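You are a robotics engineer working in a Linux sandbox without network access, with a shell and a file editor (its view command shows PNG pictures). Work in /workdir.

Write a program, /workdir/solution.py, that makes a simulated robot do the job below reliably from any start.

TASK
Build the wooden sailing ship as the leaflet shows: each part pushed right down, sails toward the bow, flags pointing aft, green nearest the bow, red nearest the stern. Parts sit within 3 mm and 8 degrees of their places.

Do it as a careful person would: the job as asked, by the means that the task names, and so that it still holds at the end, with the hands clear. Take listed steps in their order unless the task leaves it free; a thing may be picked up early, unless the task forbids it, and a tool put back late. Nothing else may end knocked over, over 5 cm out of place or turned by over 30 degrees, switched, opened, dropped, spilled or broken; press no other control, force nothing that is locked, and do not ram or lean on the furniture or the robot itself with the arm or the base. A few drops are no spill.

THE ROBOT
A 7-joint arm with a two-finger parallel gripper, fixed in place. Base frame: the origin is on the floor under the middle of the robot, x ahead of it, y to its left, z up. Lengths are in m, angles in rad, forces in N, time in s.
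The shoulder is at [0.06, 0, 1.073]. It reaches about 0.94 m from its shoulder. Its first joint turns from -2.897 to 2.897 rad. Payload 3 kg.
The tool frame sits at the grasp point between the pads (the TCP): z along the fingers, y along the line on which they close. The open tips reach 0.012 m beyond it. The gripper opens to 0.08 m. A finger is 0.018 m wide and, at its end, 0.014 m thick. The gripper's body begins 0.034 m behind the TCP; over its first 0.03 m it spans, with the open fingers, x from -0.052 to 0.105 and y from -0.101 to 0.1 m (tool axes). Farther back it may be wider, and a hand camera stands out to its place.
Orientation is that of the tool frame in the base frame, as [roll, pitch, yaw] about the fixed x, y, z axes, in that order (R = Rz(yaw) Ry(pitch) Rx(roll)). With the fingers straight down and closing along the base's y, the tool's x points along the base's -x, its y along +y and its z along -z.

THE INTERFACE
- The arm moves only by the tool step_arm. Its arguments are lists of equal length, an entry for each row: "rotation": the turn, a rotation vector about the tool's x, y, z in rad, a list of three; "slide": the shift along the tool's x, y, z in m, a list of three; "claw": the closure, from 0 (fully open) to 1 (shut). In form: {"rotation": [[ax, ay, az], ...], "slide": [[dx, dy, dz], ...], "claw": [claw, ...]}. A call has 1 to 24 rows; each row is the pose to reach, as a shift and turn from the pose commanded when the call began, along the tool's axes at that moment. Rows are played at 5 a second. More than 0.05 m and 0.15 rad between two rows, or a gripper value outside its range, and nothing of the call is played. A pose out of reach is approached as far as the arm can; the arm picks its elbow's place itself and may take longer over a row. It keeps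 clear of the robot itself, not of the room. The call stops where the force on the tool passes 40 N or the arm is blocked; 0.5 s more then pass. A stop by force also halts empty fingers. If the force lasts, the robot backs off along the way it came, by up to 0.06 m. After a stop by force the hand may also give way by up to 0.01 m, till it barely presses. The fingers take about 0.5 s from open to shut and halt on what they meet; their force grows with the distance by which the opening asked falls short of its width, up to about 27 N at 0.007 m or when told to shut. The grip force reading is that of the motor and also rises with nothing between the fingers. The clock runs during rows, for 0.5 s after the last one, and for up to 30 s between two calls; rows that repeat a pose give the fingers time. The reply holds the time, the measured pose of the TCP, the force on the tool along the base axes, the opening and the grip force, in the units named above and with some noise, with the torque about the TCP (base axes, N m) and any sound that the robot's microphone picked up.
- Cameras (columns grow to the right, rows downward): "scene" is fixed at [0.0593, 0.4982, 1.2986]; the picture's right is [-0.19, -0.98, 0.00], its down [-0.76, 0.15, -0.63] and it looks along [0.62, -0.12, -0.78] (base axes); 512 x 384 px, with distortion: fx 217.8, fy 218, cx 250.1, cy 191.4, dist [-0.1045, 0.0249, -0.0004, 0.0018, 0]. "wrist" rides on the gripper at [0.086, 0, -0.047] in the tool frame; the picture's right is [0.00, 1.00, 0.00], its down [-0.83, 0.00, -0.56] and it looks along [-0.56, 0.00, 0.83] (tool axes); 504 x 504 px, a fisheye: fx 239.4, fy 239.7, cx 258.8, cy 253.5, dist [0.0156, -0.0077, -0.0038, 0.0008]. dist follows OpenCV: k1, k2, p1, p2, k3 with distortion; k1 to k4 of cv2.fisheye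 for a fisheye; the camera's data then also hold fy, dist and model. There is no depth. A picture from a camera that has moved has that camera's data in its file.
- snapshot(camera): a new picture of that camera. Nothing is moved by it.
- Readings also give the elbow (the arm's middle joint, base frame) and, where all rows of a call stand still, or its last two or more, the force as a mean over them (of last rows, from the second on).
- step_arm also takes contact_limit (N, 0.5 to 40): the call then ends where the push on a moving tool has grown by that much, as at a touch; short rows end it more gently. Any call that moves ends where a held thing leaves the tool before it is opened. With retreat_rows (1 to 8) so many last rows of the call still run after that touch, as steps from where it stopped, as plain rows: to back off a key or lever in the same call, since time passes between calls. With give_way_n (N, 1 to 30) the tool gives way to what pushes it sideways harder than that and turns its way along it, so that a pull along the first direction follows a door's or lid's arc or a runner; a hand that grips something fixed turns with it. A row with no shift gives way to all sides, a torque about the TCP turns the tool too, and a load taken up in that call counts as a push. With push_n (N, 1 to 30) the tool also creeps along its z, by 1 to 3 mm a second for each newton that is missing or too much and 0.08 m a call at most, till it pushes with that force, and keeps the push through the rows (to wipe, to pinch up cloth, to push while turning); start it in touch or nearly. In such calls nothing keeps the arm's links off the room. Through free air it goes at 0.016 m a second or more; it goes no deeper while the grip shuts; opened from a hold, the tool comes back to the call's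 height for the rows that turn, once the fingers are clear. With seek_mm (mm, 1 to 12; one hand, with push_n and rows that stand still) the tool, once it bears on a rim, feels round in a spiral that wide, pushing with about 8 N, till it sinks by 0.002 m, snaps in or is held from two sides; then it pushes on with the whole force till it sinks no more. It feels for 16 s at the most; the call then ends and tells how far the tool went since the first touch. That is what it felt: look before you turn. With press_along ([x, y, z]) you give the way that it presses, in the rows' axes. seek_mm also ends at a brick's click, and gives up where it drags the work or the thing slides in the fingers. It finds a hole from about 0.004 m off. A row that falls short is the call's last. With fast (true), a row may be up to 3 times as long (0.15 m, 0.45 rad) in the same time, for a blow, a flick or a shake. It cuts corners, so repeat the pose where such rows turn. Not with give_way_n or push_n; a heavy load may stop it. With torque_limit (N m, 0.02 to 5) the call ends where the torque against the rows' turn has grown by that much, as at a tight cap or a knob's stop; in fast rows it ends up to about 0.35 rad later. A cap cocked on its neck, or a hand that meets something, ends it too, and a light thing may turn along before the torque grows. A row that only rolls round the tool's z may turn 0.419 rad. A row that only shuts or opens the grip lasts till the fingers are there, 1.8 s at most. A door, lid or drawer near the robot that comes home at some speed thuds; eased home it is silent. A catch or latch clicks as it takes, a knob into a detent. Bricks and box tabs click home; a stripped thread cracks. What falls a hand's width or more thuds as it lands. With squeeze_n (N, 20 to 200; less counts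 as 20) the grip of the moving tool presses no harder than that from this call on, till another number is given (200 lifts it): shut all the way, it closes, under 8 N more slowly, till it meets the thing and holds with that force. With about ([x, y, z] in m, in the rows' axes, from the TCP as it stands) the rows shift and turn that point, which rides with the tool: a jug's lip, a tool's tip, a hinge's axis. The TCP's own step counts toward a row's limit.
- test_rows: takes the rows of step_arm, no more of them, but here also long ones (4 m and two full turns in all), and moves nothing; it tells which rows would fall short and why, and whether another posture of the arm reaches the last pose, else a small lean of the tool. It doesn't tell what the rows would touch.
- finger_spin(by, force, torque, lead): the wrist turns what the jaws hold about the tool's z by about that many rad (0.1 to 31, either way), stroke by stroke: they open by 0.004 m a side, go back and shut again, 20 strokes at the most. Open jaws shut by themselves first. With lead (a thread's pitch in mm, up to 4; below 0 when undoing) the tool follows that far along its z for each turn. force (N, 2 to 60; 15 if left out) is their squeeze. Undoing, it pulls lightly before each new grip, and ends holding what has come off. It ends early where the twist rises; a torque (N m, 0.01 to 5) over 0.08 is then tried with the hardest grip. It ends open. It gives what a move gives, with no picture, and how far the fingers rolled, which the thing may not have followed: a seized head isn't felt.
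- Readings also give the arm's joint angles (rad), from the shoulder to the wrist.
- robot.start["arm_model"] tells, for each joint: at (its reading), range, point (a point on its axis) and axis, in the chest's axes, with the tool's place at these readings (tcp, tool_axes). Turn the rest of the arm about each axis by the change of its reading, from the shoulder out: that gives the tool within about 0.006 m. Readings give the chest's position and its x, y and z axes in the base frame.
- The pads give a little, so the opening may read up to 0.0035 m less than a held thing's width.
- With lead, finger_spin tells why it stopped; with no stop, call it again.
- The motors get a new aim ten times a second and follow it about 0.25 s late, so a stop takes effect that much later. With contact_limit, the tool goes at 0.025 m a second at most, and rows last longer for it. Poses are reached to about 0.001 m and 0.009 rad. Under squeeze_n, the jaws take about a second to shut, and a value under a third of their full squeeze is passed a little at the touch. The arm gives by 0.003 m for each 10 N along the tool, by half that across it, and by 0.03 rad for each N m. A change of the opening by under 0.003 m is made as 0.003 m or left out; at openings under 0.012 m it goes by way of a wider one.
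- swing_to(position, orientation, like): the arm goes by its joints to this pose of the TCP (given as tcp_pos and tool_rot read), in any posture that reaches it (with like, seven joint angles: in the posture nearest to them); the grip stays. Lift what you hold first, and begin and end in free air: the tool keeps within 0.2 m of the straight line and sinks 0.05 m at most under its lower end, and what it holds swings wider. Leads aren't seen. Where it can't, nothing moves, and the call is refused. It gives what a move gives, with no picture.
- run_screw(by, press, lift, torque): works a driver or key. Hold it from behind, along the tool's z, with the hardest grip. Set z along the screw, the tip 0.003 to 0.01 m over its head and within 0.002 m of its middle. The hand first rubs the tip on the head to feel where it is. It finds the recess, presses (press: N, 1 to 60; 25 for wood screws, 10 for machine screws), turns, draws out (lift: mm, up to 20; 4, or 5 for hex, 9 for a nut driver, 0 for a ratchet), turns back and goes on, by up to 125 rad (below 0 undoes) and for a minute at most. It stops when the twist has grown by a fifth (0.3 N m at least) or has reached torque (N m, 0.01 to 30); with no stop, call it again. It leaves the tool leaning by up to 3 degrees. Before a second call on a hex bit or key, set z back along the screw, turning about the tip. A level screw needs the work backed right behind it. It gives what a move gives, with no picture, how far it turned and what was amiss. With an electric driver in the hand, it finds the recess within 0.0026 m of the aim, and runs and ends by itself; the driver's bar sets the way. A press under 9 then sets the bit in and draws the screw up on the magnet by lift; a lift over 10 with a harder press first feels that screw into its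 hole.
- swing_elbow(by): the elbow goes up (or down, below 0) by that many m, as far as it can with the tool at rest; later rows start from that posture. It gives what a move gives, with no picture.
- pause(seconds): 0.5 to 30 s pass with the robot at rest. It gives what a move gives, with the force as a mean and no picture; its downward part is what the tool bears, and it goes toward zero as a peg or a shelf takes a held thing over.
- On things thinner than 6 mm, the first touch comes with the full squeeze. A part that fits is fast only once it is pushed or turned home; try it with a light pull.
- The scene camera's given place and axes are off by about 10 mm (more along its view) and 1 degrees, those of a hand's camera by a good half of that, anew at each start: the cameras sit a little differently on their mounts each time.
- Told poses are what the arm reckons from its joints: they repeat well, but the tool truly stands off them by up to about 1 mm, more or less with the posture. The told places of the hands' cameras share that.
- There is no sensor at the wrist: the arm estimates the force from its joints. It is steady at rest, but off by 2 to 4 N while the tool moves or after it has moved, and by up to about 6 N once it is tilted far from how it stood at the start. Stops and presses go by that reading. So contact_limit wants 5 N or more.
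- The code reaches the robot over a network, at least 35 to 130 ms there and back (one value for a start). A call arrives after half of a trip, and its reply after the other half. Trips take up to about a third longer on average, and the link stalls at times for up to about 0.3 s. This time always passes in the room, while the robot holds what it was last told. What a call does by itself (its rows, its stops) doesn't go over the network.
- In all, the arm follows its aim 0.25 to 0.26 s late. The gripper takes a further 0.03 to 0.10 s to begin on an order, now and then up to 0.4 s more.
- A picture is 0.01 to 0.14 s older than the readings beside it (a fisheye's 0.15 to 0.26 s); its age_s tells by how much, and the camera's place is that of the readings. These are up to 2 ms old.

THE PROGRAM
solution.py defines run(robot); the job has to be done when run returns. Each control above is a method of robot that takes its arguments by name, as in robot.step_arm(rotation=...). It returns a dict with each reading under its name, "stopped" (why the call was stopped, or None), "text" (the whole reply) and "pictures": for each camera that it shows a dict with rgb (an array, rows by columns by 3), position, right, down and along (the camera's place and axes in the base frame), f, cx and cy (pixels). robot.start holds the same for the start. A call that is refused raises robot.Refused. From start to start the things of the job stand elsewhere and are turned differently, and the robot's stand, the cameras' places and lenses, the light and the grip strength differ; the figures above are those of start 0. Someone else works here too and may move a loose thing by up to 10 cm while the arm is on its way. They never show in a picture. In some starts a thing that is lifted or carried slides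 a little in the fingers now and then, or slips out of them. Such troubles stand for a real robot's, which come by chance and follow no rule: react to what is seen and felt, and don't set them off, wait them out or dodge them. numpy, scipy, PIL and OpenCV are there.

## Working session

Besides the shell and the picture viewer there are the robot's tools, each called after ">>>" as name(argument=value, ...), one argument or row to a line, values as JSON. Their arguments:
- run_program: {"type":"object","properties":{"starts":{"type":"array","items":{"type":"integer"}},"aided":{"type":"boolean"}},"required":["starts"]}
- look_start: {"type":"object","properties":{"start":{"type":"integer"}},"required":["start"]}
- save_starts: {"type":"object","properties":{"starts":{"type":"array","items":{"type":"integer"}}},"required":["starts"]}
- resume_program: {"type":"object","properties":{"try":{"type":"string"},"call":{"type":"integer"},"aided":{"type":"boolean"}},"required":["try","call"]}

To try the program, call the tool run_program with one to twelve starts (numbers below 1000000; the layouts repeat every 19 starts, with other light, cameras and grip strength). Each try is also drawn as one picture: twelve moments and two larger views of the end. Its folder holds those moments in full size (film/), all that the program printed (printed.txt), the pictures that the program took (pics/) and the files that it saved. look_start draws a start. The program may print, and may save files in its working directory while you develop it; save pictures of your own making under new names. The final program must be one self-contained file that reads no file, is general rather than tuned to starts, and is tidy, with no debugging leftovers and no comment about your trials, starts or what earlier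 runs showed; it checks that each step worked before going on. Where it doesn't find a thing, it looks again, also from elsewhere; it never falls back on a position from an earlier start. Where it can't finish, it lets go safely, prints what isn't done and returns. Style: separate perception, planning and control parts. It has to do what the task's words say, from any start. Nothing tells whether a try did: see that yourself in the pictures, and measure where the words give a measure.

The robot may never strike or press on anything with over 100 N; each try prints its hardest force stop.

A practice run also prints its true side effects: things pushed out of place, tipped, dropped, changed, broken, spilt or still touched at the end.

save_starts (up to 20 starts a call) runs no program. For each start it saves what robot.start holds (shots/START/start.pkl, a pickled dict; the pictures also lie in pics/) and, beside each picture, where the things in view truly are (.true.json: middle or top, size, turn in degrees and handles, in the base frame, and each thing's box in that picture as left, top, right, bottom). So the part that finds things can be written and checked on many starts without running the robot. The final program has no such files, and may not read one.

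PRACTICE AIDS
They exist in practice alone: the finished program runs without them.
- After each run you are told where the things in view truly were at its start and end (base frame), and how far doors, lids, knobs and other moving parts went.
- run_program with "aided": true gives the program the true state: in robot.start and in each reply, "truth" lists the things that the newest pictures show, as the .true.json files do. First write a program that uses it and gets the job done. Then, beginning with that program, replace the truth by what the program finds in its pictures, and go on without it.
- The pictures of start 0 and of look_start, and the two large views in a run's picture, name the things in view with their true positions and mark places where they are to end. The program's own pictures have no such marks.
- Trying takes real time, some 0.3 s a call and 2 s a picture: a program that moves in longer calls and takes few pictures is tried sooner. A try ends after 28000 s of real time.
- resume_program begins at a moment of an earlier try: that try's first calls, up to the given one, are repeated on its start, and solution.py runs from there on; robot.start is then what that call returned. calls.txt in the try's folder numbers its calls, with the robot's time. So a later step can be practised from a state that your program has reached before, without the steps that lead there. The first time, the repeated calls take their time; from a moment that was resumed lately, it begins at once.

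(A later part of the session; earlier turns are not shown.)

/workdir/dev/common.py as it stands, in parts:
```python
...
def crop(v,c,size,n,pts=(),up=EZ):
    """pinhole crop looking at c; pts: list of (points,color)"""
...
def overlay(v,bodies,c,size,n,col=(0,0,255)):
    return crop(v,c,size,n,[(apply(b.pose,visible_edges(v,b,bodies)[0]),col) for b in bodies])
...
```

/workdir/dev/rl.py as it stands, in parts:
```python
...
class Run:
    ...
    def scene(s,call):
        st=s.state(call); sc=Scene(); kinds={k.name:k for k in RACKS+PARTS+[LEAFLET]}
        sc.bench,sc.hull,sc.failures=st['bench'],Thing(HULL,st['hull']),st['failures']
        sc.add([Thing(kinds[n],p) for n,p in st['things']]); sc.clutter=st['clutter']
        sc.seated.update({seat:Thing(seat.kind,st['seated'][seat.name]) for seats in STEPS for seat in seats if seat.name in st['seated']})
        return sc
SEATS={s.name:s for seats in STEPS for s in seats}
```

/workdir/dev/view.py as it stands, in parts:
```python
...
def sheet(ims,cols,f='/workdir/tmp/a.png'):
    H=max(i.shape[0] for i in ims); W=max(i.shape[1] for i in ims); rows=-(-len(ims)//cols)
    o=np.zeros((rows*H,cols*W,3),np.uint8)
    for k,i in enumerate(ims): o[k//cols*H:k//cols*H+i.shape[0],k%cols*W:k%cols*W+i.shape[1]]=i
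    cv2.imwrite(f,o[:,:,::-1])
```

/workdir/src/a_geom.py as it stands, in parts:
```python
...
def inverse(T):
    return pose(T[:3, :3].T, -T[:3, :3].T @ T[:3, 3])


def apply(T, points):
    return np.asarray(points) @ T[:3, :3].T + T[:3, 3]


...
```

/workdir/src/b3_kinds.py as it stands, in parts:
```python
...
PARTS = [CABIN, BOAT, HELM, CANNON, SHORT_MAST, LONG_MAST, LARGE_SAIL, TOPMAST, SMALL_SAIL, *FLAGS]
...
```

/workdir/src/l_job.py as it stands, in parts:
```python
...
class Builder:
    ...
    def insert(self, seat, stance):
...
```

```bash
cd /workdir && grep -n "" runs/013_start38/log.txt | sed -n 76,135p | cut -c1-170; cat > tmp/s.py <<'E'
import sys; sys.path.insert(0,'/workdir/dev')
from rl import *
R=Run(13); print(len(R.files),len(R.d['pics']))
ims=[]
for p in (44,45,46,47,48,63,64,66,67,71,98,100):
    v=R.v(p); ims.append(crop(v,apply(v.tool,(0,0,0.004)),0.075,380))
vw.sheet(ims,4)
E
OMP_NUM_THREADS=1 python tmp/s.py
```

```text
76: 284 c229 p74 TROUBLE the part does not go in
77: 284 c229 p74 checkpoint cpu 51
78: 289 c232 p75   slid? 0.34 0.49 [-1.1 -0.2 1.2|-0.0 2.0 0.1]
79: 300 c241 p77   laid lifeboat@402,352 0.28 [1.8 -0.2 0.5|0.0 -0.0 -1.0]
80: 300 c241 p77 search [0.40172119 0.35340497 0.7485    ]
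81: 312 c253 p83 found ['lifeboat@402,362'] lacking []
82: 312 c253 p83 MOVE lifeboat@402,362 -> lifeboat direct 0.2 w23 tilt 0
83: 319 c257 p85   seen 0.69 [0.2 -0.1 0.2|-0.0 0.0 0.1] truth[-0.  1. -1.] yaw-0 tilt0
84: 326 c263 p87   at part 0.60 [0.4 0.0 -0.4|-0.0 -0.0 -0.1] tool [1.1 0.0 -0.6|-0.0 -0.2 0.1] [-0.3, 2.8, 0.9]
85: 330 c267 p88   slid? 0.31 0.35 [-2.6 0.4 1.6|-0.2 1.5 -0.1]
86: 330 c267 p88   held 0.31 open 21.4 square [-0.9 0.3 0.2|0.0 0.8 0.0]
87: 334 c269 p89   slid? 0.43 0.47 [-2.8 0.5 2.0|0.0 0.2 0.4]
88: 336 c271 p90   slid? 0.41 0.45 [-3.3 0.5 2.1|0.3 0.7 0.4]
89: 336 c271 p90   base 0.83 [-0.0 -0.0 -0.1|-0.0 0.0 -0.0] held 0.41 [-0.1 0.1 -0.8|-0.2 -0.3 -0.1]
90: 340 c275 p91   slid? 0.42 0.43 [-3.2 0.4 2.1|-0.0 0.8 0.3]
91: 340 c275 p91   base 0.84 [-0.0 0.1 0.0|0.0 0.0 0.0] held 0.42 [-0.5 0.1 -0.7|0.0 -0.1 -0.1]
92: 342 c276 p91   above [0.4 -0.7 11.4|-0.3 0.3 -0.1]
93: 344 c277 p91   press 6 short -0.1 [-0.6  0.9] [-1.0, 0.7, 3.4] True
94: 345 c278 p91   press 15 short -0.2 [-0.6  0.9] [0.9, 0.7, 1.0] True
95: 350 c284 p93   SEATED lifeboat 0.65 [0.7 0.1 -0.3|-0.8 -1.0 -0.4] truth[ 1. -0. -0.] yaw-0 tilt0
96: 350 c284 p93 checkpoint cpu 61
97: 350 c284 p93 MOVE cannon@269,393 -> cannon to starboard direct 0.4 w16 tilt 0
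98: 356 c288 p95   seen 0.66 [-0.5 0.4 -0.3|0.0 0.0 0.3] truth[-0.  2.  1.] yaw-1 tilt0
99: 362 c294 p97   at part 0.60 [0.0 -0.1 0.3|-0.1 0.0 -0.2] tool [0.0 1.1 -1.3|0.0 0.0 -0.0] [-0.4, -0.4, 0.0]
100: 366 c298 p98   slid? 0.42 0.48 [0.3 -0.6 1.1|-0.7 -0.0 -0.3]
101: 366 c298 p98   held 0.48 open 15.4 square [0.5 -0.3 -0.2|0.0 0.8 0.3]
102: 373 c302 p100   base 0.71 [0.0 0.0 -0.0|0.0 -0.0 -0.0] held 0.48 [0.2 0.6 0.0|-0.0 -0.3 -0.1]
103: 376 c306 p101   slid? 0.36 0.45 [-0.5 2.7 -1.2|4.4 -0.0 0.3]
104: 376 c306 p101   base 0.69 [0.1 -0.1 0.1|0.0 -0.0 -0.0] held 0.45 [0.0 -0.0 0.0|0.0 0.0 0.0]
105: 378 c307 p101   above [-0.3 1.0 10.5|0.5 0.1 -0.1]
106: 380 c308 p101   press 6 short 6.8 [0.8 1. ] [-1.2, 0.1, 1.9] True
107: 383 c312 p102   slid? 0.40 0.41 [0.1 -0.0 -0.0|-0.1 -0.0 0.3]
108: 383 c312 p102   base 0.70 [-0.1 0.3 -0.4|0.0 -0.0 -0.0] held 0.40 [0.2 -0.1 -0.1|0.0 0.1 -0.1]
109: 384 c313 p102   above [0.2 0.4 11.6|0.2 0.0 0.4]
110: 386 c314 p102   press 6 short 7.2 [0.3 0.3] [-2.5, 2.0, 1.3] True
111: 389 c318 p103   slid? 0.39 0.40 [0.1 0.1 -0.1|-0.3 -0.1 0.4]
112: 389 c318 p103   base 0.71 [0.0 -0.2 0.3|0.0 -0.0 -0.0] held 0.39 [0.0 -0.1 -0.0|0.0 -0.0 -0.1]
113: 390 c319 p103   above [1.0 0.7 11.0|0.2 0.1 -0.1]
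114: 392 c320 p103   press 6 short 6.8 [0.2 0.3] [-1.0, 0.7, 0.4] True
115: 395 c324 p104   slid? 0.41 0.43 [0.1 0.2 -0.2|-0.2 -0.1 0.3]
116: 395 c324 p104   base 0.71 [0.0 -0.1 0.1|0.0 -0.0 -0.0] held 0.41 [0.3 -0.1 -0.1|0.0 0.3 -0.1]
117: 397 c325 p104   above [-0.7 0.9 10.9|-0.1 0.1 -0.1]
118: 398 c326 p104   press 6 short 6.7 [0.4 1.3] [-0.9, 1.1, 0.6] True
119: 401 c330 p105   slid? 0.39 0.40 [0.1 0.2 -0.1|-0.0 -0.0 0.3]
120: 401 c330 p105   base 0.70 [-0.2 0.3 -0.3|-0.0 0.0 -0.0] held 0.39 [0.3 -0.0 -0.2|0.0 0.2 -0.1]
121: 403 c331 p105   above [0.0 0.2 11.1|0.1 -0.2 0.2]
122: 404 c332 p105   press 6 short 7.1 [0.5 0.3] [-0.5, 2.0, 2.1] True
123: 407 c336 p106   slid? 0.39 0.42 [0.1 0.2 -0.2|-0.3 -0.1 0.4]
124: 407 c336 p106   base 0.71 [0.1 -0.2 0.2|0.0 0.0 0.0] held 0.39 [0.3 -0.1 -0.1|0.0 0.3 -0.1]
125: 409 c337 p106   above [-0.4 0.8 10.9|-0.0 -0.2 0.2]
126: 410 c338 p106   press 6 short 6.9 [-0.2  0. ] [-1.2, 0.9, 0.5] True
127: 413 c342 p107   slid? 0.41 0.43 [0.1 0.1 -0.0|0.1 -0.1 0.3]
128: 413 c342 p107   base 0.71 [0.0 0.1 -0.1|0.0 -0.0 -0.0] held 0.41 [0.4 -0.1 -0.2|0.0 0.1 -0.1]
129: 415 c343 p107   above [-0.6 0.9 10.9|0.2 -0.2 0.2]
130: 416 c344 p107   press 6 short -0.8 [0.4 0.5] [-0.8, -0.1, 2.1] True
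131: 417 c345 p107   press 15 short -1.2 [0.7 0.4] [-4.5, -0.6, 14.1] False
132: 425 c352 p109   SEATED cannon to starboard 0.55 [0.0 -0.0 0.2|0.8 -0.4 -0.2] truth[0. 1. 0.] yaw-0 tilt0
133: 425 c352 p109 checkpoint cpu 70
134: 425 c352 p109 MOVE cannon@716,-64 -> cannon to port  5.9 w37 tilt 15
135: 433 c356 p111   seen 0.64 [-0.1 0.7 -0.2|0.0 0.0 -0.0] truth[1. 1. 1.] yaw1 tilt0
387 387
```

View /workdir/tmp/a.png

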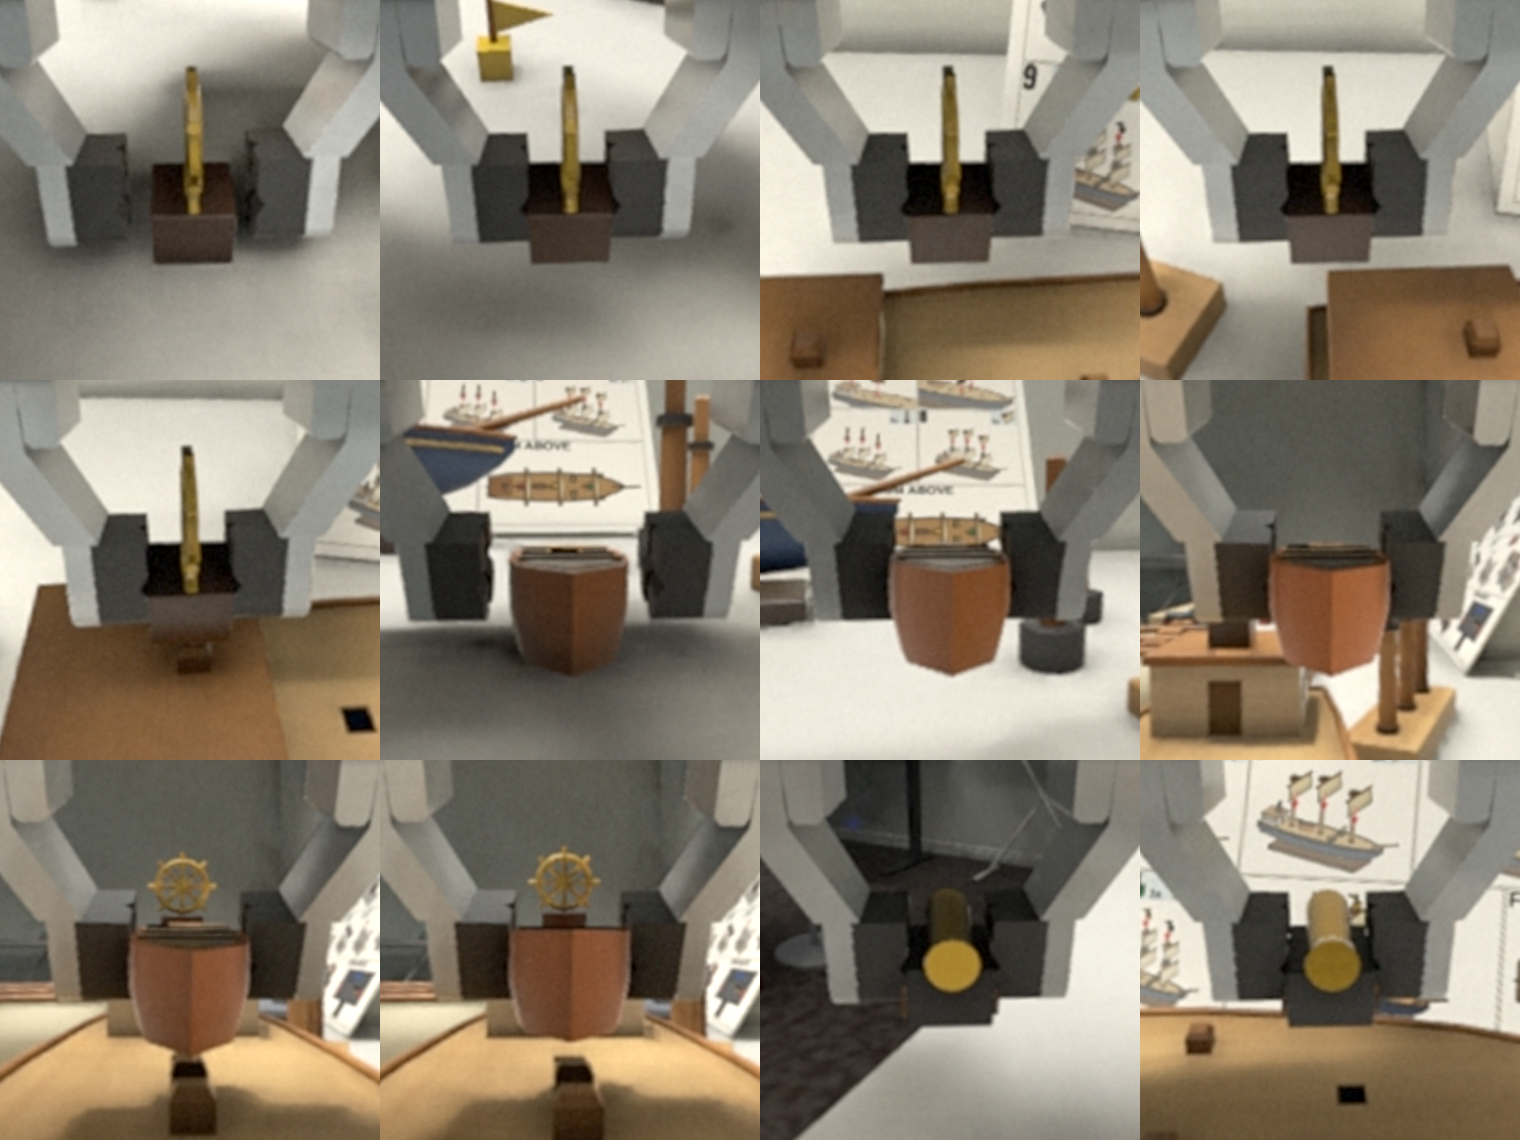

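```bash
cd /workdir && grep -n "" runs/013_start38/log.txt | awk -F: '$1>175' | grep -v checkpoint | cut -d: -f2- | cut -c1-150 | sed -n 1,150p | grep -v "above\|elbow\|seen \|at part"
```

```text
 581 c480 p150   press 6 short -1.8 [0.  0.3] [-0.8, 2.7, 1.2] True
 582 c481 p150   press 15 short -1.9 [0.4 0.8] [-2.0, 0.9, 14.3] False
 589 c488 p152   SEATED long mast in the middle 0.56 [0.4 -0.7 -2.6|0.1 -0.2 -0.1] truth[-0.  1. -1.] yaw1 tilt0
 589 c488 p152 MOVE short mast@446,718 -> short mast at the stern direct 0.3 w8 tilt 9
 607 c502 p157   held 0.74 open 7.6 square [0.4 0.2 0.4|0.1 -1.0 0.0]
 611 c506 p159   base 0.82 [0.1 -0.0 -0.7|-0.0 -0.0 -0.0] held 0.74 [0.9 0.2 -0.3|0.1 -1.1 0.0]
 615 c510 p160   base 0.80 [-0.2 0.1 -0.0|0.0 0.0 -0.0] held 0.63 [0.4 0.1 -0.1|0.1 -0.9 0.0]
 618 c512 p160   press 6 short -2.0 [-0.2  0.6] [-1.5, 1.3, 3.3] False
 619 c513 p160   press 15 short -2.0 [0.7 0.7] [-3.9, -0.9, 17.0] False
 626 c520 p162   SEATED short mast at the stern 0.66 [-0.1 -0.3 -2.0|-0.2 -0.4 0.2] truth[-0.  2. -1.] yaw-0 tilt0
 626 c520 p162 MOVE large sail@325,578 -> large sail at the bow direct 0.8 w18 tilt 0
 648 c535 p167   held 0.79 open 17.7 square [-0.0 0.3 -0.0|0.1 0.8 -0.3]
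 654 c540 p169   hull 0.49 [1.7 -0.2 0.0|0.0 0.0 -0.0]
 654 c540 p169   base 0.60 [-1.6 -0.4 -1.4|-0.0 0.0 -0.0] held 0.78 [0.5 0.3 -0.9|0.1 0.7 -0.3]
 658 c544 p170   base 0.43 [0.0 0.1 0.0|-0.0 -0.0 0.0] held 0.79 [0.6 0.2 -0.9|0.0 0.6 -0.2]
 661 c546 p170   press 6 short -0.9 [ 0.6 -0.4] [0.3, 0.6, 2.2] True
 662 c547 p170   press 15 short -1.2 [0.8 1.1] [-2.3, -1.8, 13.9] False
 669 c554 p172   SEATED large sail at the bow 0.85 [-0.6 0.3 -0.6|-0.2 -0.4 0.1] truth[-421.  234.  -85.] yaw6 tilt0
 669 c554 p172 MOVE large sail@280,609 -> large sail in the middle direct 0.8 w18 tilt 0
 687 c568 p177   held 0.80 open 17.7 square [-0.6 0.3 -0.4|0.3 0.8 -0.2]
 693 c573 p179   base 0.68 [0.2 -1.7 -2.0|-0.0 -0.0 0.0] held 0.82 [-0.1 0.3 -0.1|0.3 0.4 -0.2]
 697 c577 p180   base 0.59 [0.1 0.2 -0.2|0.4 -0.1 0.0] held 0.80 [-0.1 0.3 -0.1|0.3 0.4 -0.2]
 700 c579 p180   press 6 short -0.0 [0.8 0.2] [-0.9, 1.9, 1.1] True
 701 c580 p180   press 15 short -0.2 [0.2 0.6] [-1.6, 1.7, 14.6] False
 708 c587 p182   SEATED large sail in the middle 0.84 [0.1 -0.0 0.0|-0.2 -0.0 -0.3] truth[ 2. -0. -2.] yaw-0 tilt0
 708 c587 p182 MOVE large sail@234,640 -> large sail at the stern direct 0.8 w18 tilt 0
 725 c601 p187   held 0.74 open 17.7 square [0.2 0.1 0.3|-0.2 0.6 -0.1]
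 731 c606 p189   base 0.59 [-0.7 -2.1 -1.6|-0.3 0.2 -0.0] held 0.82 [0.1 0.2 -0.6|-0.3 0.1 -0.1]
 734 c610 p190   base 0.38 [0.3 0.6 -0.1|0.1 0.1 0.0] held 0.80 [-0.1 0.2 -0.5|-0.3 0.3 -0.0]
 738 c612 p190   press 6 short 0.1 [0.7 0.2] [-1.4, 2.4, 1.5] True
 739 c613 p190   press 15 short -0.4 [0.4 0.9] [-2.1, -0.3, 14.8] False
 746 c620 p192   SEATED large sail at the stern 0.78 [1.1 0.3 0.2|-0.5 -0.5 0.0] truth[ 2. -1. -2.] yaw-0 tilt0
 746 c620 p192 MOVE topmast@796,196 -> topmast at the bow direct 0.2 w8 tilt 0
 751 c624 p194   hull 0.58 [1.8 0.4 0.0|-0.0 0.0 -0.1]
 762 c634 p197   held 0.70 open 7.6 square [0.0 0.1 -0.1|0.1 -0.2 0.0]
 767 c638 p199   base 0.29 [0.0 -0.1 0.0|0.0 0.0 0.0] held 0.65 [-0.4 0.1 -0.1|0.0 0.2 0.0]
 771 c642 p200   base 0.30 [0.2 0.5 0.0|-0.1 0.0 0.0] held 0.58 [-0.4 0.2 -0.1|0.1 0.5 -0.0]
 774 c644 p200   press 6 short -1.3 [0.2 0.4] [-0.7, 2.4, 3.0] True
 775 c645 p200   press 15 short -1.7 [ 0.5 -0.1] [-2.2, 2.2, 13.8] False
 782 c652 p202   SEATED topmast at the bow 0.65 [-0.1 0.5 -0.5|0.1 -0.2 -0.2] truth[-1.  1. -1.] yaw-90 tilt0
 782 c652 p202 MOVE topmast@710,177 -> topmast in the middle direct 0.2 w8 tilt 0
 787 c656 p204   hull 0.73 [-2.0 1.0 0.0|-0.0 -0.0 -0.3]
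 798 c666 p207   held 0.68 open 7.6 square [-1.6 0.2 1.0|0.2 0.4 0.0]
 802 c670 p209   hull 0.74 [1.8 -1.0 -0.0|0.0 0.0 0.4]
 802 c670 p209   base 0.42 [-0.0 0.1 0.2|-0.2 0.1 0.0] held 0.70 [-0.4 0.2 -0.0|0.2 0.1 0.0]
 806 c674 p210   base 0.44 [0.0 1.3 -0.0|0.2 0.1 -0.0] held 0.67 [-0.3 0.2 -0.1|0.2 0.4 -0.0]
 809 c676 p210   press 6 short -0.3 [0.4 0.6] [-1.3, 1.8, 0.5] True
 810 c677 p210   press 15 short -0.7 [0.4 0.7] [-1.8, 1.1, 13.4] False
 817 c684 p212   SEATED topmast in the middle 0.71 [0.6 1.4 -0.9|0.3 0.1 0.3] truth[ 76. -64. -20.] yaw-90 tilt0
 817 c684 p212 MOVE topmast@475,234 -> topmast at the stern direct 0.2 w8 tilt 0
 822 c688 p214   hull 0.78 [-2.6 -1.4 0.0|0.0 -0.0 -0.1]
 833 c698 p217   held 0.68 open 7.6 square [-1.2 0.2 0.6|0.2 -0.1 -0.0]
 838 c702 p219   hull 0.66 [1.2 1.0 -0.0|-0.0 -0.0 0.1]
 838 c702 p219   base 0.42 [-0.2 1.2 -0.1|-0.2 -0.1 0.0] held 0.69 [-0.4 0.2 0.5|0.2 0.2 0.0]
 842 c706 p220   base 0.30 [-0.2 0.1 -0.0|-0.0 -0.0 0.0] held 0.71 [-0.4 0.2 0.4|0.2 0.3 -0.0]
 844 c708 p220   press 6 short 0.5 [0.  0.9] [-0.4, 0.9, 2.3] True
 846 c709 p220   press 15 short -0.2 [1.  1.1] [-0.9, 0.0, 16.5] False
 852 c716 p222   SEATED topmast at the stern 0.67 [-0.2 -0.1 0.8|0.6 -0.1 0.6] truth[0. 2. 1.] yaw180 tilt0
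 852 c716 p222 MOVE small sail@754,21 -> small sail at the bow direct 0.7 w18 tilt 0
 862 c720 p223 SHORT 0.0032 0.004 [ 0.326  0.623 -0.367  1.759  0.291  0.817  0.593]
 873 c731 p227   held 0.58 open 17.7 square [-0.0 0.2 -0.5|0.2 0.2 0.1]
 879 c736 p229   hull 0.77 [2.0 -0.6 0.0|-0.0 0.0 0.0]
 879 c736 p229   base 0.67 [0.1 -0.3 -0.3|0.0 0.1 -0.0] held 0.66 [0.2 0.3 -0.1|0.2 0.2 0.1]
 882 c740 p230   base 0.71 [0.0 0.2 -0.4|0.3 0.1 -0.1] held 0.64 [0.1 0.3 -0.1|0.2 -0.3 0.1]
 886 c742 p230   press 6 short 2.0 [0.8 0.4] [0.7, 1.3, 2.6] True
 887 c743 p230   press 15 short 1.7 [0.9 0.6] [-0.5, 0.9, 1.9] True
 894 c750 p232   SEATED small sail at the bow 0.70 [-0.0 0.1 2.7|0.1 -0.4 0.1] truth[  15. -316. -166.] yaw-4 tilt0
 894 c750 p232 MOVE small sail@715,60 -> small sail in the middle direct 0.8 w18 tilt 0
 906 c759 p235 SHORT 0.0031 0.008 [ 0.368  0.714 -0.283  1.792  0.297  0.675  0.688]
 910 c764 p237   held 0.61 open 17.7 square [0.0 0.2 -0.2|0.1 0.8 0.2]
 917 c769 p239   base 0.45 [0.9 -1.2 1.3|-0.6 0.4 -0.0] held 0.58 [-0.3 0.3 -0.4|0.2 0.2 0.2]
 920 c773 p240   base 0.50 [0.3 -0.2 0.7|-0.8 0.3 -0.2] held 0.61 [-0.2 0.2 -0.4|0.1 -0.2 0.1]
 924 c775 p240   press 6 short 3.4 [-0.1 -0.3] [-0.8, 2.9, 1.9] True
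 925 c776 p240   press 15 short 3.3 [-0.3 -0.2] [-0.5, 1.7, 3.5] True
 927 c777 p240   press 25 short 1.1 [0.6 0.8] [-1.9, 1.0, 4.2] True
 934 c784 p242   SEATED small sail in the middle 0.23 [0.7 -0.1 -0.7|-0.2 -5.3 0.0] truth[ 1. -1.  5.] yaw-1 tilt0
 934 c784 p242 MOVE small sail a-42 r0@343,451 -> small sail at the stern direct 2.1 w18 tilt 24
 940 c787 p243 SHORT 0.0032 0.01 [ 1.124  0.339  0.005  2.587  0.168 -0.201 -0.087]
 940 c788 p244   hull 0.76 [-1.0 -1.7 0.0|0.0 0.0 1.2]
 951 c798 p247   held 0.58 open 17.7 square [-0.2 0.3 -1.2|0.1 -0.2 0.1]
 956 c802 p249   hull 0.70 [0.3 2.1 -0.0|-0.0 0.0 -1.1]
 956 c802 p249   base 0.12 [-2.1 1.4 -0.1|0.1 0.6 0.1] held 0.63 [0.2 0.2 -0.4|0.0 -0.2 -0.0]
 959 c804 p249 SHORT 0.0149 0.011 [ 0.899  0.585 -0.23   1.447  0.483  1.206  1.213]
 959 c804 p249 TROUBLE the arm fell short
 962 c805 p249 SHORT 0.0104 0.011 [ 0.897  0.578 -0.23   1.431  0.475  1.237  1.227]
 962 c805 p249 TROUBLE the arm fell short
 968 c808 p250   audit red flag@614,307 0.00 1 0.17
 968 c808 p250 TROUBLE things have moved
 989 c822 p253   laid small sail a-42 r0@606,213 0.67 [0.7 0.8 0.6|-0.1 -0.0 0.0]
 989 c822 p253 search [0.61408763 0.30655473 0.75791882]
 998 c827 p255 SHORT 0.0088 0.023 [ 0.466  0.934  0.073  0.895 -0.052  1.712  0.016]
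1000 c829 p256 SHORT 0.0088 0.025 [ 0.342  0.749  0.     1.368 -0.066  1.405 -0.141]
1000 c830 p257   hull 0.33 [-2.5 -2.3 -0.0|0.0 0.0 0.9]
1000 c830 p257 found ['red flag a171 r-89@570,243'] lacking []
1013 c839 p261   SAYS heard: thud
1043 c871 p277 SHORT 0.0032 0.006 [ 0.909  0.215  0.503  2.241 -0.15   0.717  0.489]
1043 c872 p278   hull 0.20 [1.4 1.5 0.0|0.0 -0.0 5.7]
1048 c874 p279   hull again 0.34 [2.8 -0.8 0.0|0.0 -0.0 -0.4]
1048 c874 p279 found [] lacking []
1068 c887 p285 SHORT 0.0037 0.003 [ 0.082  0.922  0.054  0.909 -0.115  1.475 -0.386]
1081 c901 p292 SHORT 0.0037 0.003 [ 1.031  0.73   0.466  1.344 -0.246  1.306  0.475]
1095 c916 p300   hull 0.16 [-2.0 -1.1 -0.0|-0.0 -0.0 14.5]
1100 c918 p301   hull again 0.35 [-0.4 0.8 0.0|0.0 0.0 -0.2]
1100 c918 p301 found [] lacking []
1147 c960 p322   hull 0.11 [-1.7 -1.8 -0.0|-0.0 0.0 32.5]
1152 c962 p323   hull again 0.38 [4.3 4.7 -0.0|-0.0 0.0 -0.1]
1152 c962 p323 found [] lacking []
1198 c1004 p344   hull 0.10 [-2.7 -6.0 0.0|-0.0 0.0 59.6]
1203 c1006 p345   hull again 0.26 [21.1 38.2 -0.0|-0.0 -0.0 1.7]
1203 c1006 p345 found [] lacking []
1248 c1048 p366 found [] lacking []
1295 c1090 p387 found [] lacking []
```

```bash
cd /workdir && cat > tmp/s.py <<'E'
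import sys; sys.path.insert(0,'/workdir/dev')
from rl import *
R=Run(13)
ims=[]
for p,call,name in ((230,750,'topmast at the bow'),(231,750,'topmast at the bow'),(239,750,'topmast in the middle'),(240,750,'topmast in the middle'),(241,784,'topmast in the middle'),(249,784,'topmast in the middle')):
    v=R.v(p); sc=R.scene(call); b=sc.seated[SEATS[name]]
    ims.append(overlay(v,list(sc.seated.values()),apply(b.pose,(0,0,0.04)),0.17,520))
vw.sheet(ims,3)
E
OMP_NUM_THREADS=1 python tmp/s.py
```

```text
(no output)
```

View /workdir/tmp/a.png

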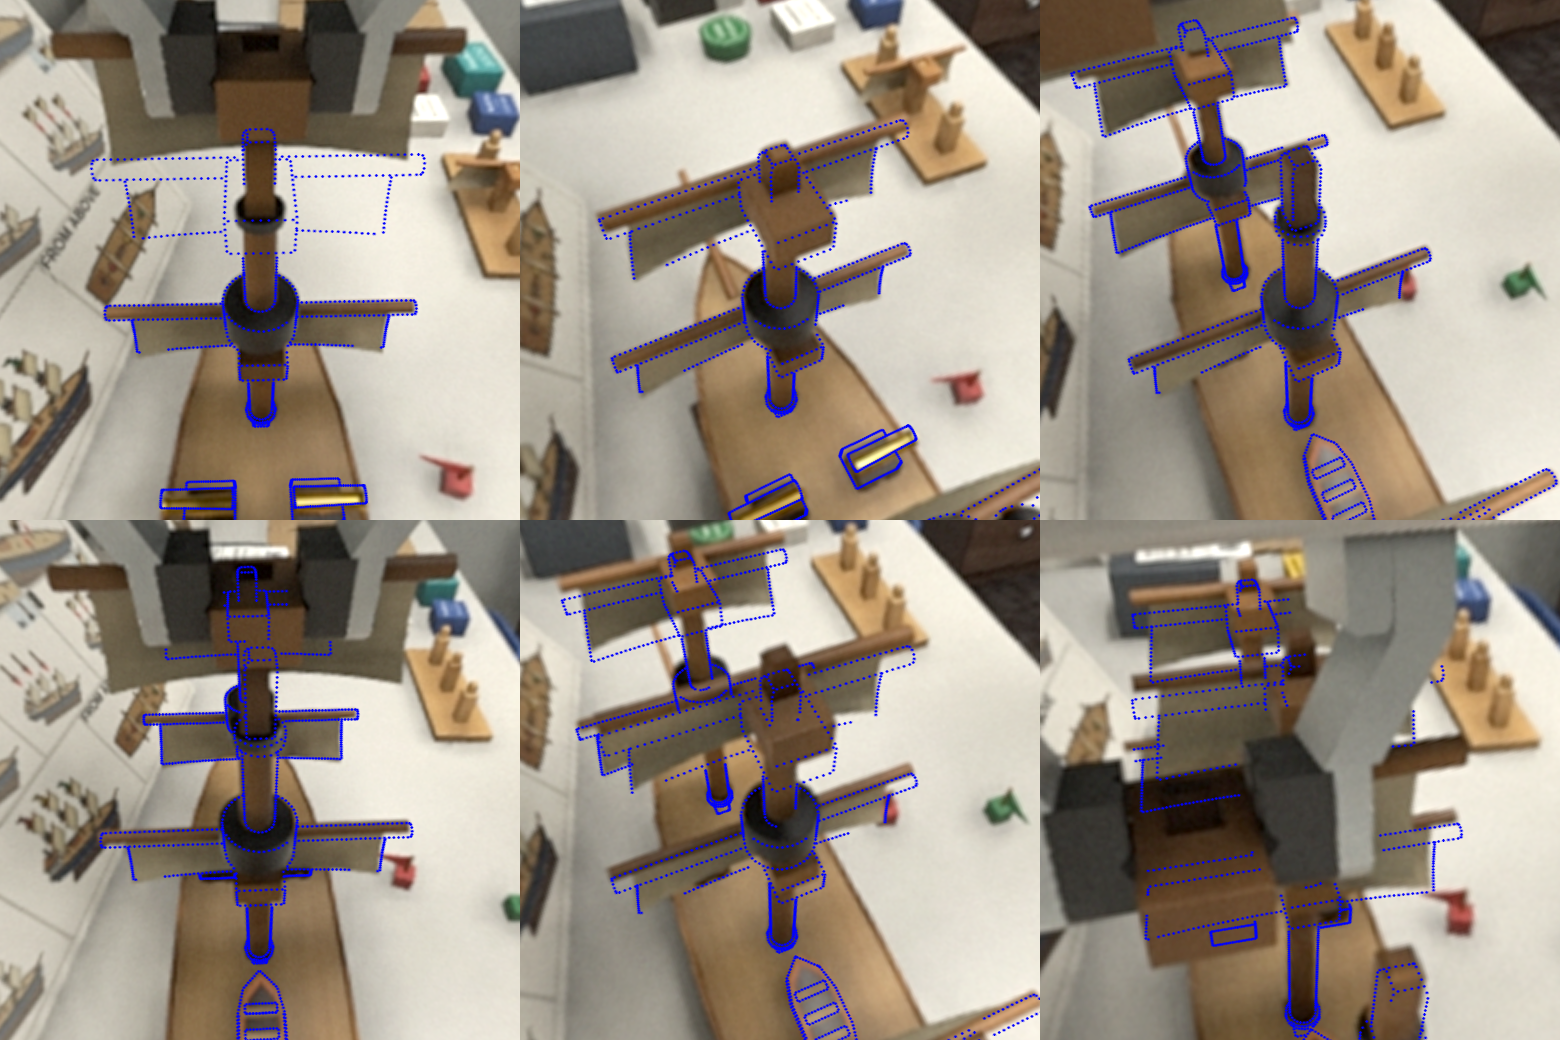

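```bash
cd /workdir && cat > tmp/s.py <<'E'
import sys; sys.path.insert(0,'/workdir/dev')
from rl import *
R=Run(13)
H=R.scene(100).hull.pose
last={}
for p,m in enumerate(R.d['pics'],1):
    if p>262: break
    for t in m['truth']:
        c=apply(inverse(H),t['centre'])*1e3
        if abs(c[1])<30 and abs(c[0])<200 and c[2]>60:
            key=(t['name'],int(round(c[0]/40)))
            val=(tuple(c.round(0)),t['tilt'],t['yaw'])
            if last.get(key)!=val: print(p,t['name'],c.round(1),'tilt',t['tilt'],'yaw',t['yaw'],t.get('size')); last[key]=val
for k in PARTS: print(k.name,(k.shape.middle*1e3).round(1),(k.shape.size*1e3).round(1))
E
OMP_NUM_THREADS=1 python tmp/s.py | grep -v "cabin\|helm\|cannon\|boat"
```

```text
140 short mast [ 99.1   1.5 133. ] tilt 1 yaw -41.0 [0.016, 0.016, 0.112]
146 short mast [ 99.8   0.7 111. ] tilt 0 yaw -41.0 [0.016, 0.016, 0.112]
150 long mast [ -0.2   0.5 145. ] tilt 0 yaw -130.0 [0.016, 0.016, 0.132]
151 long mast [ -0.2   0.5 121. ] tilt 0 yaw -130.0 [0.016, 0.016, 0.132]
160 short mast [-9.60e+01 -1.00e-01  1.35e+02] tilt 1 yaw -131.0 [0.016, 0.016, 0.112]
161 short mast [-95.9   1.3 111. ] tilt 0 yaw -131.0 [0.016, 0.016, 0.112]
180 large sail [  4.    0.2 182. ] tilt 1 yaw -41.0 [0.041, 0.128, 0.053]
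181 long mast [ -0.2   0.5 121. ] tilt 0 yaw -131.0 [0.016, 0.016, 0.132]
181 large sail [  3.4   0.9 146. ] tilt 0 yaw -41.0 [0.041, 0.128, 0.053]
190 large sail [-90.9   1.7 160. ] tilt 1 yaw -41.0 [0.041, 0.128, 0.053]
191 short mast [-95.2   0.6 111. ] tilt 0 yaw -131.0 [0.016, 0.016, 0.112]
191 large sail [-91.6   1.  126. ] tilt 0 yaw -41.0 [0.041, 0.128, 0.053]
200 topmast [101.1  -0.8 220. ] tilt 0 yaw -41.0 [0.028, 0.028, 0.087]
201 topmast [ 99.8   0.7 196. ] tilt 0 yaw -41.0 [0.028, 0.028, 0.087]
220 topmast [-93.1   1.1 218. ] tilt 0 yaw 50.0 [0.028, 0.028, 0.087]
221 topmast [-95.1   2.  196. ] tilt 0 yaw 49.0 [0.028, 0.028, 0.087]
240 small sail [4.00e+00 2.00e-01 2.56e+02] tilt 1 yaw -41.0 [0.041, 0.096, 0.043]
241 small sail [  3.4   0.9 226. ] tilt 0 yaw -41.0 [0.041, 0.096, 0.043]
250 topmast [-94.5   1.2 196. ] tilt 0 yaw 49.0 [0.028, 0.028, 0.087]
250 large sail [  3.4   0.9 146. ] tilt 0 yaw -40.0 [0.041, 0.128, 0.053]
256 topmast [109.    0.7 196. ] tilt 5 yaw -42.0 [0.028, 0.028, 0.087]
257 topmast [100.6   1.4 197. ] tilt 0 yaw -40.0 [0.028, 0.028, 0.087]
258 topmast [ 99.8   0.7 196. ] tilt 0 yaw -40.0 [0.028, 0.028, 0.087]
261 topmast [ 68.7  10.9 195. ] tilt 21 yaw -40.0 [0.028, 0.028, 0.087]
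262 short mast [-95.9   1.3 111. ] tilt 0 yaw -127.0 [0.016, 0.016, 0.112]
262 large sail [-92.3   1.8 126. ] tilt 0 yaw -35.0 [0.041, 0.128, 0.053]
262 topmast [-95.9   1.3 196. ] tilt 0 yaw 53.0 [0.028, 0.028, 0.087]
262 long mast [ -0.8   2.6 121. ] tilt 0 yaw -129.0 [0.016, 0.016, 0.132]
262 large sail [  2.8   3.1 146. ] tilt 0 yaw -35.0 [0.041, 0.128, 0.053]
short mast [ 0.  0. 56.] [ 15.4  15.4 112. ]
long mast [ 0.  0. 66.] [ 15.4  15.4 132. ]
large sail [  2.1   0.  -12.7] [ 38.1 127.6  49.3]
topmast [ 0.   0.  43.5] [27.4 27.4 87. ]
small sail [ 2.1  0.  -8.3] [38.1 95.6 40.6]
green flag [-9.9  0.  17.9] [34.6 14.7 35.8]
yellow flag [-9.9  0.  17.9] [34.6 14.7 35.8]
red flag [-9.9  0.  17.9] [34.6 14.7 35.8]
```

```bash
cd /workdir && ls runs/013_start38 runs/013_start38/film; awk '$1>=800 && $1<=808 || $1>=824 && $1<=840' runs/013_start38/calls.txt | cut -c1-260; head -c 600 runs/013_start38/calls.txt; sed -n 1,280p src/e_find.py
```

```text
runs/013_start38:
calls.txt
film
film.png
log.txt
pics
printed.txt
solution.py
state.pkl

runs/013_start38/film:
00_0s.png
01_38s.png
02_72s.png
03_159s.png
04_222s.png
05_307s.png
06_423s.png
07_594s.png
08_774s.png
09_955s.png
10_1116s.png
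11_1295s.png
800 955.0 s snapshot
801 956.5 s step_arm
802 956.6 s snapshot
803 958.2 s step_arm
804 959.4 s step_arm
805 962.1 s step_arm
806 964.8 s step_arm
807 968.0 s step_arm
808 968.0 s snapshot
824 993.9 s snapshot
825 995.8 s step_arm
826 995.9 s snapshot
827 998.0 s step_arm
828 998.0 s snapshot
829 1000.0 s step_arm
830 1000.0 s snapshot
831 1005.6 s step_arm
832 1005.6 s snapshot
833 1007.4 s step_arm
834 1007.5 s snapshot
835 1009.1 s step_arm
836 1009.2 s snapshot
837 1011.1 s step_arm
838 1011.1 s snapshot
839 1013.2 s step_arm
840 1013.2 s snapshot
1 1.9 s step_arm
2 1.9 s snapshot
3 4.6 s step_arm
4 4.7 s snapshot
5 7.3 s step_arm
6 7.4 s snapshot
7 12.9 s step_arm
8 13.0 s snapshot
9 16.5 s step_arm
10 16.6 s snapshot
11 19.1 s step_arm
12 19.2 s snapshot
13 21.5 s step_arm
14 21.5 s snapshot
15 23.8 s step_arm
16 23.9 s snapshot
17 26.1 s step_arm
18 26.2 s snapshot
19 28.6 s swing_elbow
20 33.2 s step_arm
21 34.6 s step_arm
22 34.7 s snapshot
23 36.5 s step_arm
24 36.6 s snapshot
25 38.5 s step_arm
26 38.5 s snapshot
27 40.4 s step_arm
28 40.5 s snapshot
29 42.4 s step_arm
30 42.4 s snapshot
31 44.1 s step_arm
32 44.2 s snapshot
33 4# =============================================================================
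# Perception: finding the kit's things
# =============================================================================

class Volume:
    """A box of space above the bench, in cells.

    evidence[m] tells how well each cell fits material m in the views; evidence[BENCH] how likely it is filled at all.
    """

    CELL = 3 * MM

    def __init__(self, bench, low, high, views, screens):
        """low and high are corners in the bench's frame; screens are bodies known to block the sight."""
        self.frame = bench @ pose(None, low) @ np.diag([self.CELL] * 3 + [1]) @ pose(None, (0.5, 0.5, 0.5))
        self.unframe = np.linalg.inv(self.frame)
        self.counts = np.ceil(np.subtract(high, low) / self.CELL).astype(int)
        self.evidence = np.zeros((len(TONES), *self.counts), np.uint8)
        sights = [(view, view.bare, view.mask & ~view.covered_by(screens)) for view in views]
        nx, ny, nz = self.counts - 1
        for x, y in itertools.product(range(1, nx, 16), range(1, ny, 16)):
            self.fill(np.mgrid[x:min(x + 16, nx), y:min(y + 16, ny), :nz].reshape(3, -1).T, sights)
        before_floor = self.evidence[:, :, :max(0, int((0.03 - low[1]) / self.CELL))]
        before_floor[BENCH] = np.minimum(before_floor[BENCH], np.delete(before_floor, [BENCH, DARK], 0).max(0) | 1)

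    def fill(self, cells, sights):
        """Drops the cells through which two views see the bare bench, and rates the others."""
        points = apply(self.frame, cells).astype(np.float32)
        middle = points.mean(0)
        sights = sorted(sights, key=lambda s: np.linalg.norm(s[0].eye - middle))
        sights = list(itertools.islice((s for s in sights if s[0].mask[s[0].index(points[::397])].any()), 10))
        doubts, left = np.zeros(len(points), np.uint8), np.arange(len(points))
        for view, bare, _ in sights:
            doubts[left] += bare[view.index(points[left])]
            left = left[doubts[left] < 2]
        points = points[left]
        total, weight = np.zeros((len(left), len(TONES)), np.float32), np.full(len(left), 0.2, np.float32)
        for view, _, clear in sights:
            at = view.index(points)
            near = clear[at] / np.float32(np.sum((view.eye - middle) ** 2) / 0.05)
            total += near[:, None] * view.materials[at]
            weight += near
        total /= weight[:, None]
        total[:, BENCH] = np.clip(255 - 2 * total[:, BENCH], 2, 255)
        self.evidence[(slice(None), *cells[left].T)] = total.T / (1 + doubts[left])

    def cells_with(self, material, least):
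        cells = np.flatnonzero(self.evidence[material] > 255 * least)
        return apply(self.frame, np.transpose(np.unravel_index(cells, self.counts)))

    def look_up(self, poses, points, materials):
        """The evidence (0 to 255) for the materials at the points, for each of the poses."""
        poses = (self.unframe @ poses)[:, :3].astype(np.float32)
        poses[:, :, 3] += 0.5
        points = np.c_[points, np.ones(len(points))].T.astype(np.float32)
        found = []
        for some in np.array_split(poses, len(poses) * points.size // 100000 + 1):
            flat = materials.astype(np.int32)
            for axis, count in enumerate(self.counts.tolist()):
                flat = flat * count + (some[:, axis] @ points).clip(0, count - 1).astype(np.int32)
            found.append(self.evidence.take(flat))
        return np.concatenate(found)

    def erase(self, body, margin=CELL):
        """Takes out the cells that the body accounts for."""
        ends = apply(self.unframe @ body.pose, body.shape.corners)
        low, high = (np.maximum(e, 0).astype(int) for e in (ends.min(0) - margin / self.CELL, ends.max(0) + margin / self.CELL + 2))
        cells = np.argwhere(self.evidence[(BENCH, *map(slice, low, high))]) + low
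        self.evidence[(slice(None), *cells[body.clearance(apply(self.frame, cells)) < margin].T)] = 0


@functools.cache
def probes(shape, count):
    """Points to test a pose with, and what to find there: the materials under the skin, and air beyond the edges."""
    shares = np.sqrt(np.bincount(shape.skin_materials, minlength=GREY)[:GREY] / len(shape.skin_materials))
    shares[shares < 0.25] = 0
    picks = [np.flatnonzero(shape.skin_materials == m)[:int(count * share / shares.sum())] for m, share in enumerate(shares)]
    picks = np.concatenate(picks)
    outward = unit(shape.edge_left + shape.edge_right + 0.3 * unit(shape.edge_points - shape.middle))
    around = np.random.default_rng(0).permutation(shape.edge_points + 7 * MM * outward)
    around = around[shape.clearance(around) > 4 * MM][:count]
    return (np.r_[shape.skin_points[picks] - MM * shape.skin_normals[picks], around],
            np.r_[shape.skin_materials[picks], np.full(len(around), BENCH)])


def likeness(volume, shape, poses, count):
    """How well the volume shows the shape at each of the poses."""
    points, materials = probes(shape, count)
    groups = (materials[:, None] == np.unique(materials)).astype(np.float32)
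    crowded, *each = (volume.look_up(poses, points, materials) @ (groups / groups.sum(0) / 255)).T
    sunk = BENCH_Z - (poses[:, 2, :3] @ shape.outmost.T).min(1) - poses[:, 2, 3]
    return np.exp(np.log(np.add(each, 0.02)).mean(0)) * abs(1 - crowded) ** 1.5 * np.clip(1.5 - sunk / (6 * MM), 0.05, 1)


def scatter(volume, kind, rng, tries, loosely):
    """Random poses that put the kind's most telling material on cells that show it: at rest on the bench, or anyhow."""
    shape = kind.shape
    material = max(set(shape.skin_materials) - {GREY}, key=lambda m: (m > DARK or m == CLOTH, np.sum(shape.skin_materials == m)))
    cells = volume.cells_with(material, 0.4)
    if not len(cells):
        return np.eye(4)[None]
    odds = np.array([margin * (len(kind.rests) if T[2, 2] > 0.99 else 1) + 0.03 for T, margin in kind.rests])
    poses = rng.choice([T for T, _ in kind.rests], tries, p=odds / odds.sum())
    if loosely:
        poses[:, :3] = turn(rng.normal(0, (0.15, 0.4, 0), (tries, 3))) @ poses[:, :3]
    poses[:, :3] = turn(np.outer(rng.uniform(0, 2 * np.pi, tries), EZ)) @ poses[:, :3]
    anchors = rng.choice(shape.skin_points[shape.skin_materials == material], tries)
    anchors = (poses[:, :3, :3] @ anchors[..., None])[..., 0] + poses[:, :3, 3]
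    cells = cells[np.argsort(cells[:, 2])]
    first, last = (np.searchsorted(cells[:, 2], BENCH_Z + anchors[:, 2] + z) for z in (-4 * MM, 0.09 if loosely else 4 * MM))
    chosen = cells[np.minimum(first + (rng.random(tries) ** 2 * (last - first)).astype(int), len(cells) - 1)]
    poses[:, :3, 3] += chosen - anchors
    if not loosely:
        poses[:, 2, 3] += BENCH_Z + anchors[:, 2] - chosen[:, 2]
    return poses


def propose(volume, kind, rng, count, loosely):
    """The likeliest poses of a kind, bred from random ones."""
    shape = kind.shape
    poses = scatter(volume, kind, rng, 60000, loosely)
    scores = likeness(volume, shape, poses, 30)
    play = 1.0 if loosely else 0.0
    for keep, brood, step in ((40, 25, 6), (20, 25, 5), (10, 30, 4), (6, 40, 3), (4, 40, 2), (2, 60, 1.2)):
        poses = np.repeat(poses[distinct(shape, poses, scores, keep * count)], brood, 0)
        twists = rng.normal(size=(len(poses), 6)) * (1, 1, play, play, play, 1) * step * MM * np.repeat([1, 1.5 / shape.radius], 3)
        twists *= rng.random(twists.shape) < 0.6
        twists[::brood] = 0
        middles = poses[:, :3, :3] @ shape.middle + poses[:, :3, 3]
        poses[:, :3, :3] = turn(twists[:, 3:]) @ poses[:, :3, :3]
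        poses[:, :3, 3] = middles + twists[:, :3] - poses[:, :3, :3] @ shape.middle
        scores = likeness(volume, shape, poses, 80 if step > 3 else 200)
    return [poses[k] for k in distinct(shape, poses, scores, count) if scores[k] > 0.12]


def distinct(shape, poses, scores, count):
    """The indices of the best poses: no two alike, and only a few at any one place."""
    order = np.argsort(-scores)[:4000]
    middles = (poses[order, :3, :3] @ shape.middle + poses[order, :3, 3]).T.astype(np.float32)
    turns = poses[order, :3, :3].reshape(-1, 9).astype(np.float32)
    merit, chosen = scores[order] + 1e-6, []
    while len(chosen) < count and merit.any():
        best = merit.argmax()
        chosen.append(order[best])
        apart = np.sqrt(np.square(middles - middles[:, best, None]).sum(0))
        merit[apart < max(15 * MM, 0.6 * shape.radius)] *= 0.3 ** (1 / count ** 0.9)
        merit[(apart < 6 * MM) & (turns @ turns[best] > 2.85)] = 0
    return chosen


def nearest_views(views, point, count):
    showing = [view for view in views if view.mask[view.index(point)]]
    return sorted(showing, key=lambda view: np.linalg.norm(view.eye - point))[:count]


def neighbours(body, bodies, reach=0.06):
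    """The other bodies that are near enough to hide a part of this one."""
    return [b for b in bodies if b is not body and b.clearance(body.middle[None])[0] < body.shape.radius + reach]


def colour_match(body, views, others):
    """How well the pixels that should show the body fit its materials."""
    shape = body.shape
    picks = np.flatnonzero(shape.skin_materials != GREY)[:250]
    points, normals = apply(body.pose, shape.skin_points[picks]), shape.skin_normals[picks] @ body.pose[:3, :3].T
    matched = shown = 0
    for view in views:
        facing = np.sum(normals * unit(view.eye - points), 1)
        seen = np.flatnonzero((facing > 0.2) & view.shows(points))
        for screen in (body, *others):
            seen = seen[~screen.hides(view.eye, points[seen] + 0.3 * MM * normals[seen])]
        matched += facing[seen] @ view.materials[(*view.index(points[seen]), shape.skin_materials[picks[seen]])] / 255
        shown += facing[seen].sum()
    return matched / (shown + 5)


def settle(thing, views, others, reaches=(5, 3, 2), spread=(4 * MM,) * 3 + (0.15,) * 3, axes=None):
    """Fits the thing to the views and rates the result."""
    others = neighbours(thing, others)
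    if thing.kind.slots is not None:
        thing.pose, spread, axes = upright(thing.pose), np.multiply(spread, (1, 1, 0.01, 0.001, 0.001, 1)), None
    support = fit(thing, views, others, reaches, spread, axes) if views else 0
    thing.merit = support * np.sqrt(colour_match(thing, views, others))
    return thing


def best_variant(thing, views, others, rng=None, shakes=0):
    """The best fit among the turns in which the thing looks much the same and some random starts around it."""
    others = [other for other in others if other is not thing]
    variants = [Thing(thing.kind, thing.pose @ pose(turn(EZ * angle * DEG))) for angle in (0, *thing.kind.alike)]
    best = max((settle(variant, views, others) for variant in variants), key=lambda t: t.merit)
    for _ in range(shakes):
        twist = rng.normal(size=6) * np.repeat([2.5 * MM, 4 * MM / best.shape.radius], 3)
        shaken = settle(Thing(thing.kind, nudged(best.pose, twist, best.middle)), views, others)
        best = max(best, shaken, key=lambda t: t.merit)
    return best


def overlap(a, b):
    """The larger share of either body's skin that lies inside the other or on it."""
    if np.linalg.norm(a.middle - b.middle) > a.shape.radius + b.shape.radius:
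        return 0.0
    return max(np.mean(x.clearance(apply(y.pose, y.shape.skin_points[:300])) < 0.5 * MM) for x, y in ((a, b), (b, a)))


def fits_in(thing, others):
    """Whether the thing rests on something and sinks into nothing, apart from a rack's slot."""
    height = thing.lowest - BENCH_Z
    if height < -8 * MM:
        return False
    if height > 10 * MM and thing.kind not in SAILS:
        if all(other.kind is LEAFLET or other.clearance(thing.skin[:300]).min() > 6 * MM for other in others):
            return False
    return all(overlap(thing, other) < (0.3 if thing.kind in RACKS or other.kind in RACKS else 0.12) for other in others)


def slot_pose(place, angle):
    return pose(turn(EZ * angle * DEG), np.multiply(place, MM))


def slot_candidates(things, kinds):
    """Parts that may sit in the slots of these things, and racks in whose slots these things may sit."""
    parts = [Thing(kind, rack.pose @ slot_pose(place, angle)) for rack in things
             for kind, place in rack.kind.slots or () if kind in kinds for angle in (0, *rack.kind.alike)]
    racks = [Thing(rack, part.pose @ inverse(slot_pose(place, 0))) for part in things for rack in kinds
             for kind, place in rack.slots or () if kind is part.kind and part.pose[2, 2] > 0.98]
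    return parts + [Thing(rack.kind, upright(rack.pose)) for rack in racks if abs(rack.pose[2, 3] - BENCH_Z) < 8 * MM]


def upright(T):
    """The pose, set straight on the bench."""
    return pose(turn(EZ * heading(T[:3, 0])), (*T[:2, 3], BENCH_Z))


def find_things(volume, wanted, views, known, rng):
    """Looks for as many things of each kind as wanted tells, beside the known ones; the plainest are taken first."""
    found, doubtful, missing = [], [], collections.Counter(wanted)

    def refined(thing, least):
        shakes = 0 if thing.merit > 0.65 else 2 if thing.merit < least - 0.15 else 5
        close = nearest_views(views, thing.middle, 6)
        thing = best_variant(thing, close, known + found, rng, shakes)
        sibling = SIBLINGS.get(thing.kind)
        if sibling and thing.merit > least - 0.1:
            other = best_variant(Thing(sibling, thing.pose), close, known + found, rng, 2)
            return max(thing, other, key=lambda t: t.merit + 2 * t.shape.radius - (not fits_in(t, known + found)))
        return thing

    def take(thing, least):
        if thing.merit <= least:
            doubtful.append(thing)
        elif missing[thing.kind] and fits_in(thing, known + found):
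            found.append(thing)
            missing[thing.kind] -= 1
            volume.erase(thing)

    def choose(candidates, least):
        candidates = [t for t in candidates if fits_in(t, known + found)]
        for thing in candidates:
            settle(thing, nearest_views(views, thing.middle, 5), known + found, (6, 4, 2))
        for thing in sorted(candidates, key=lambda t: -t.merit - t.shape.radius):
            if missing[thing.kind] and thing.merit > 0.3 and fits_in(thing, known + found):
                take(refined(thing, least), least)

    def lacking(kinds):
        return [kind for kind in kinds if missing[kind]]

    def search(kinds, least, loosely):
        choose([Thing(kind, at) for kind in lacking(kinds)
                for at in propose(volume, kind, rng, 2 + 2 * missing[kind], loosely)], least)

    for least, loosely in ((0.6, False), (0.55, True), (0.5, False), (0.48, True), (0.46, True)):
        choose(slot_candidates(known + found, lacking(RACKS)), least - 0.07)
        search(RACKS + [CABIN], least - 0.07, False)
        choose(slot_candidates(known + found, lacking(PARTS)), least - 0.07)
        search(SAILS, least, True)
        search([kind for kind in PARTS if kind not in SAILS], least, loosely)
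    for thing in sorted(doubtful, key=lambda t: -t.merit):
        take(thing, 0.42)
    return found
```

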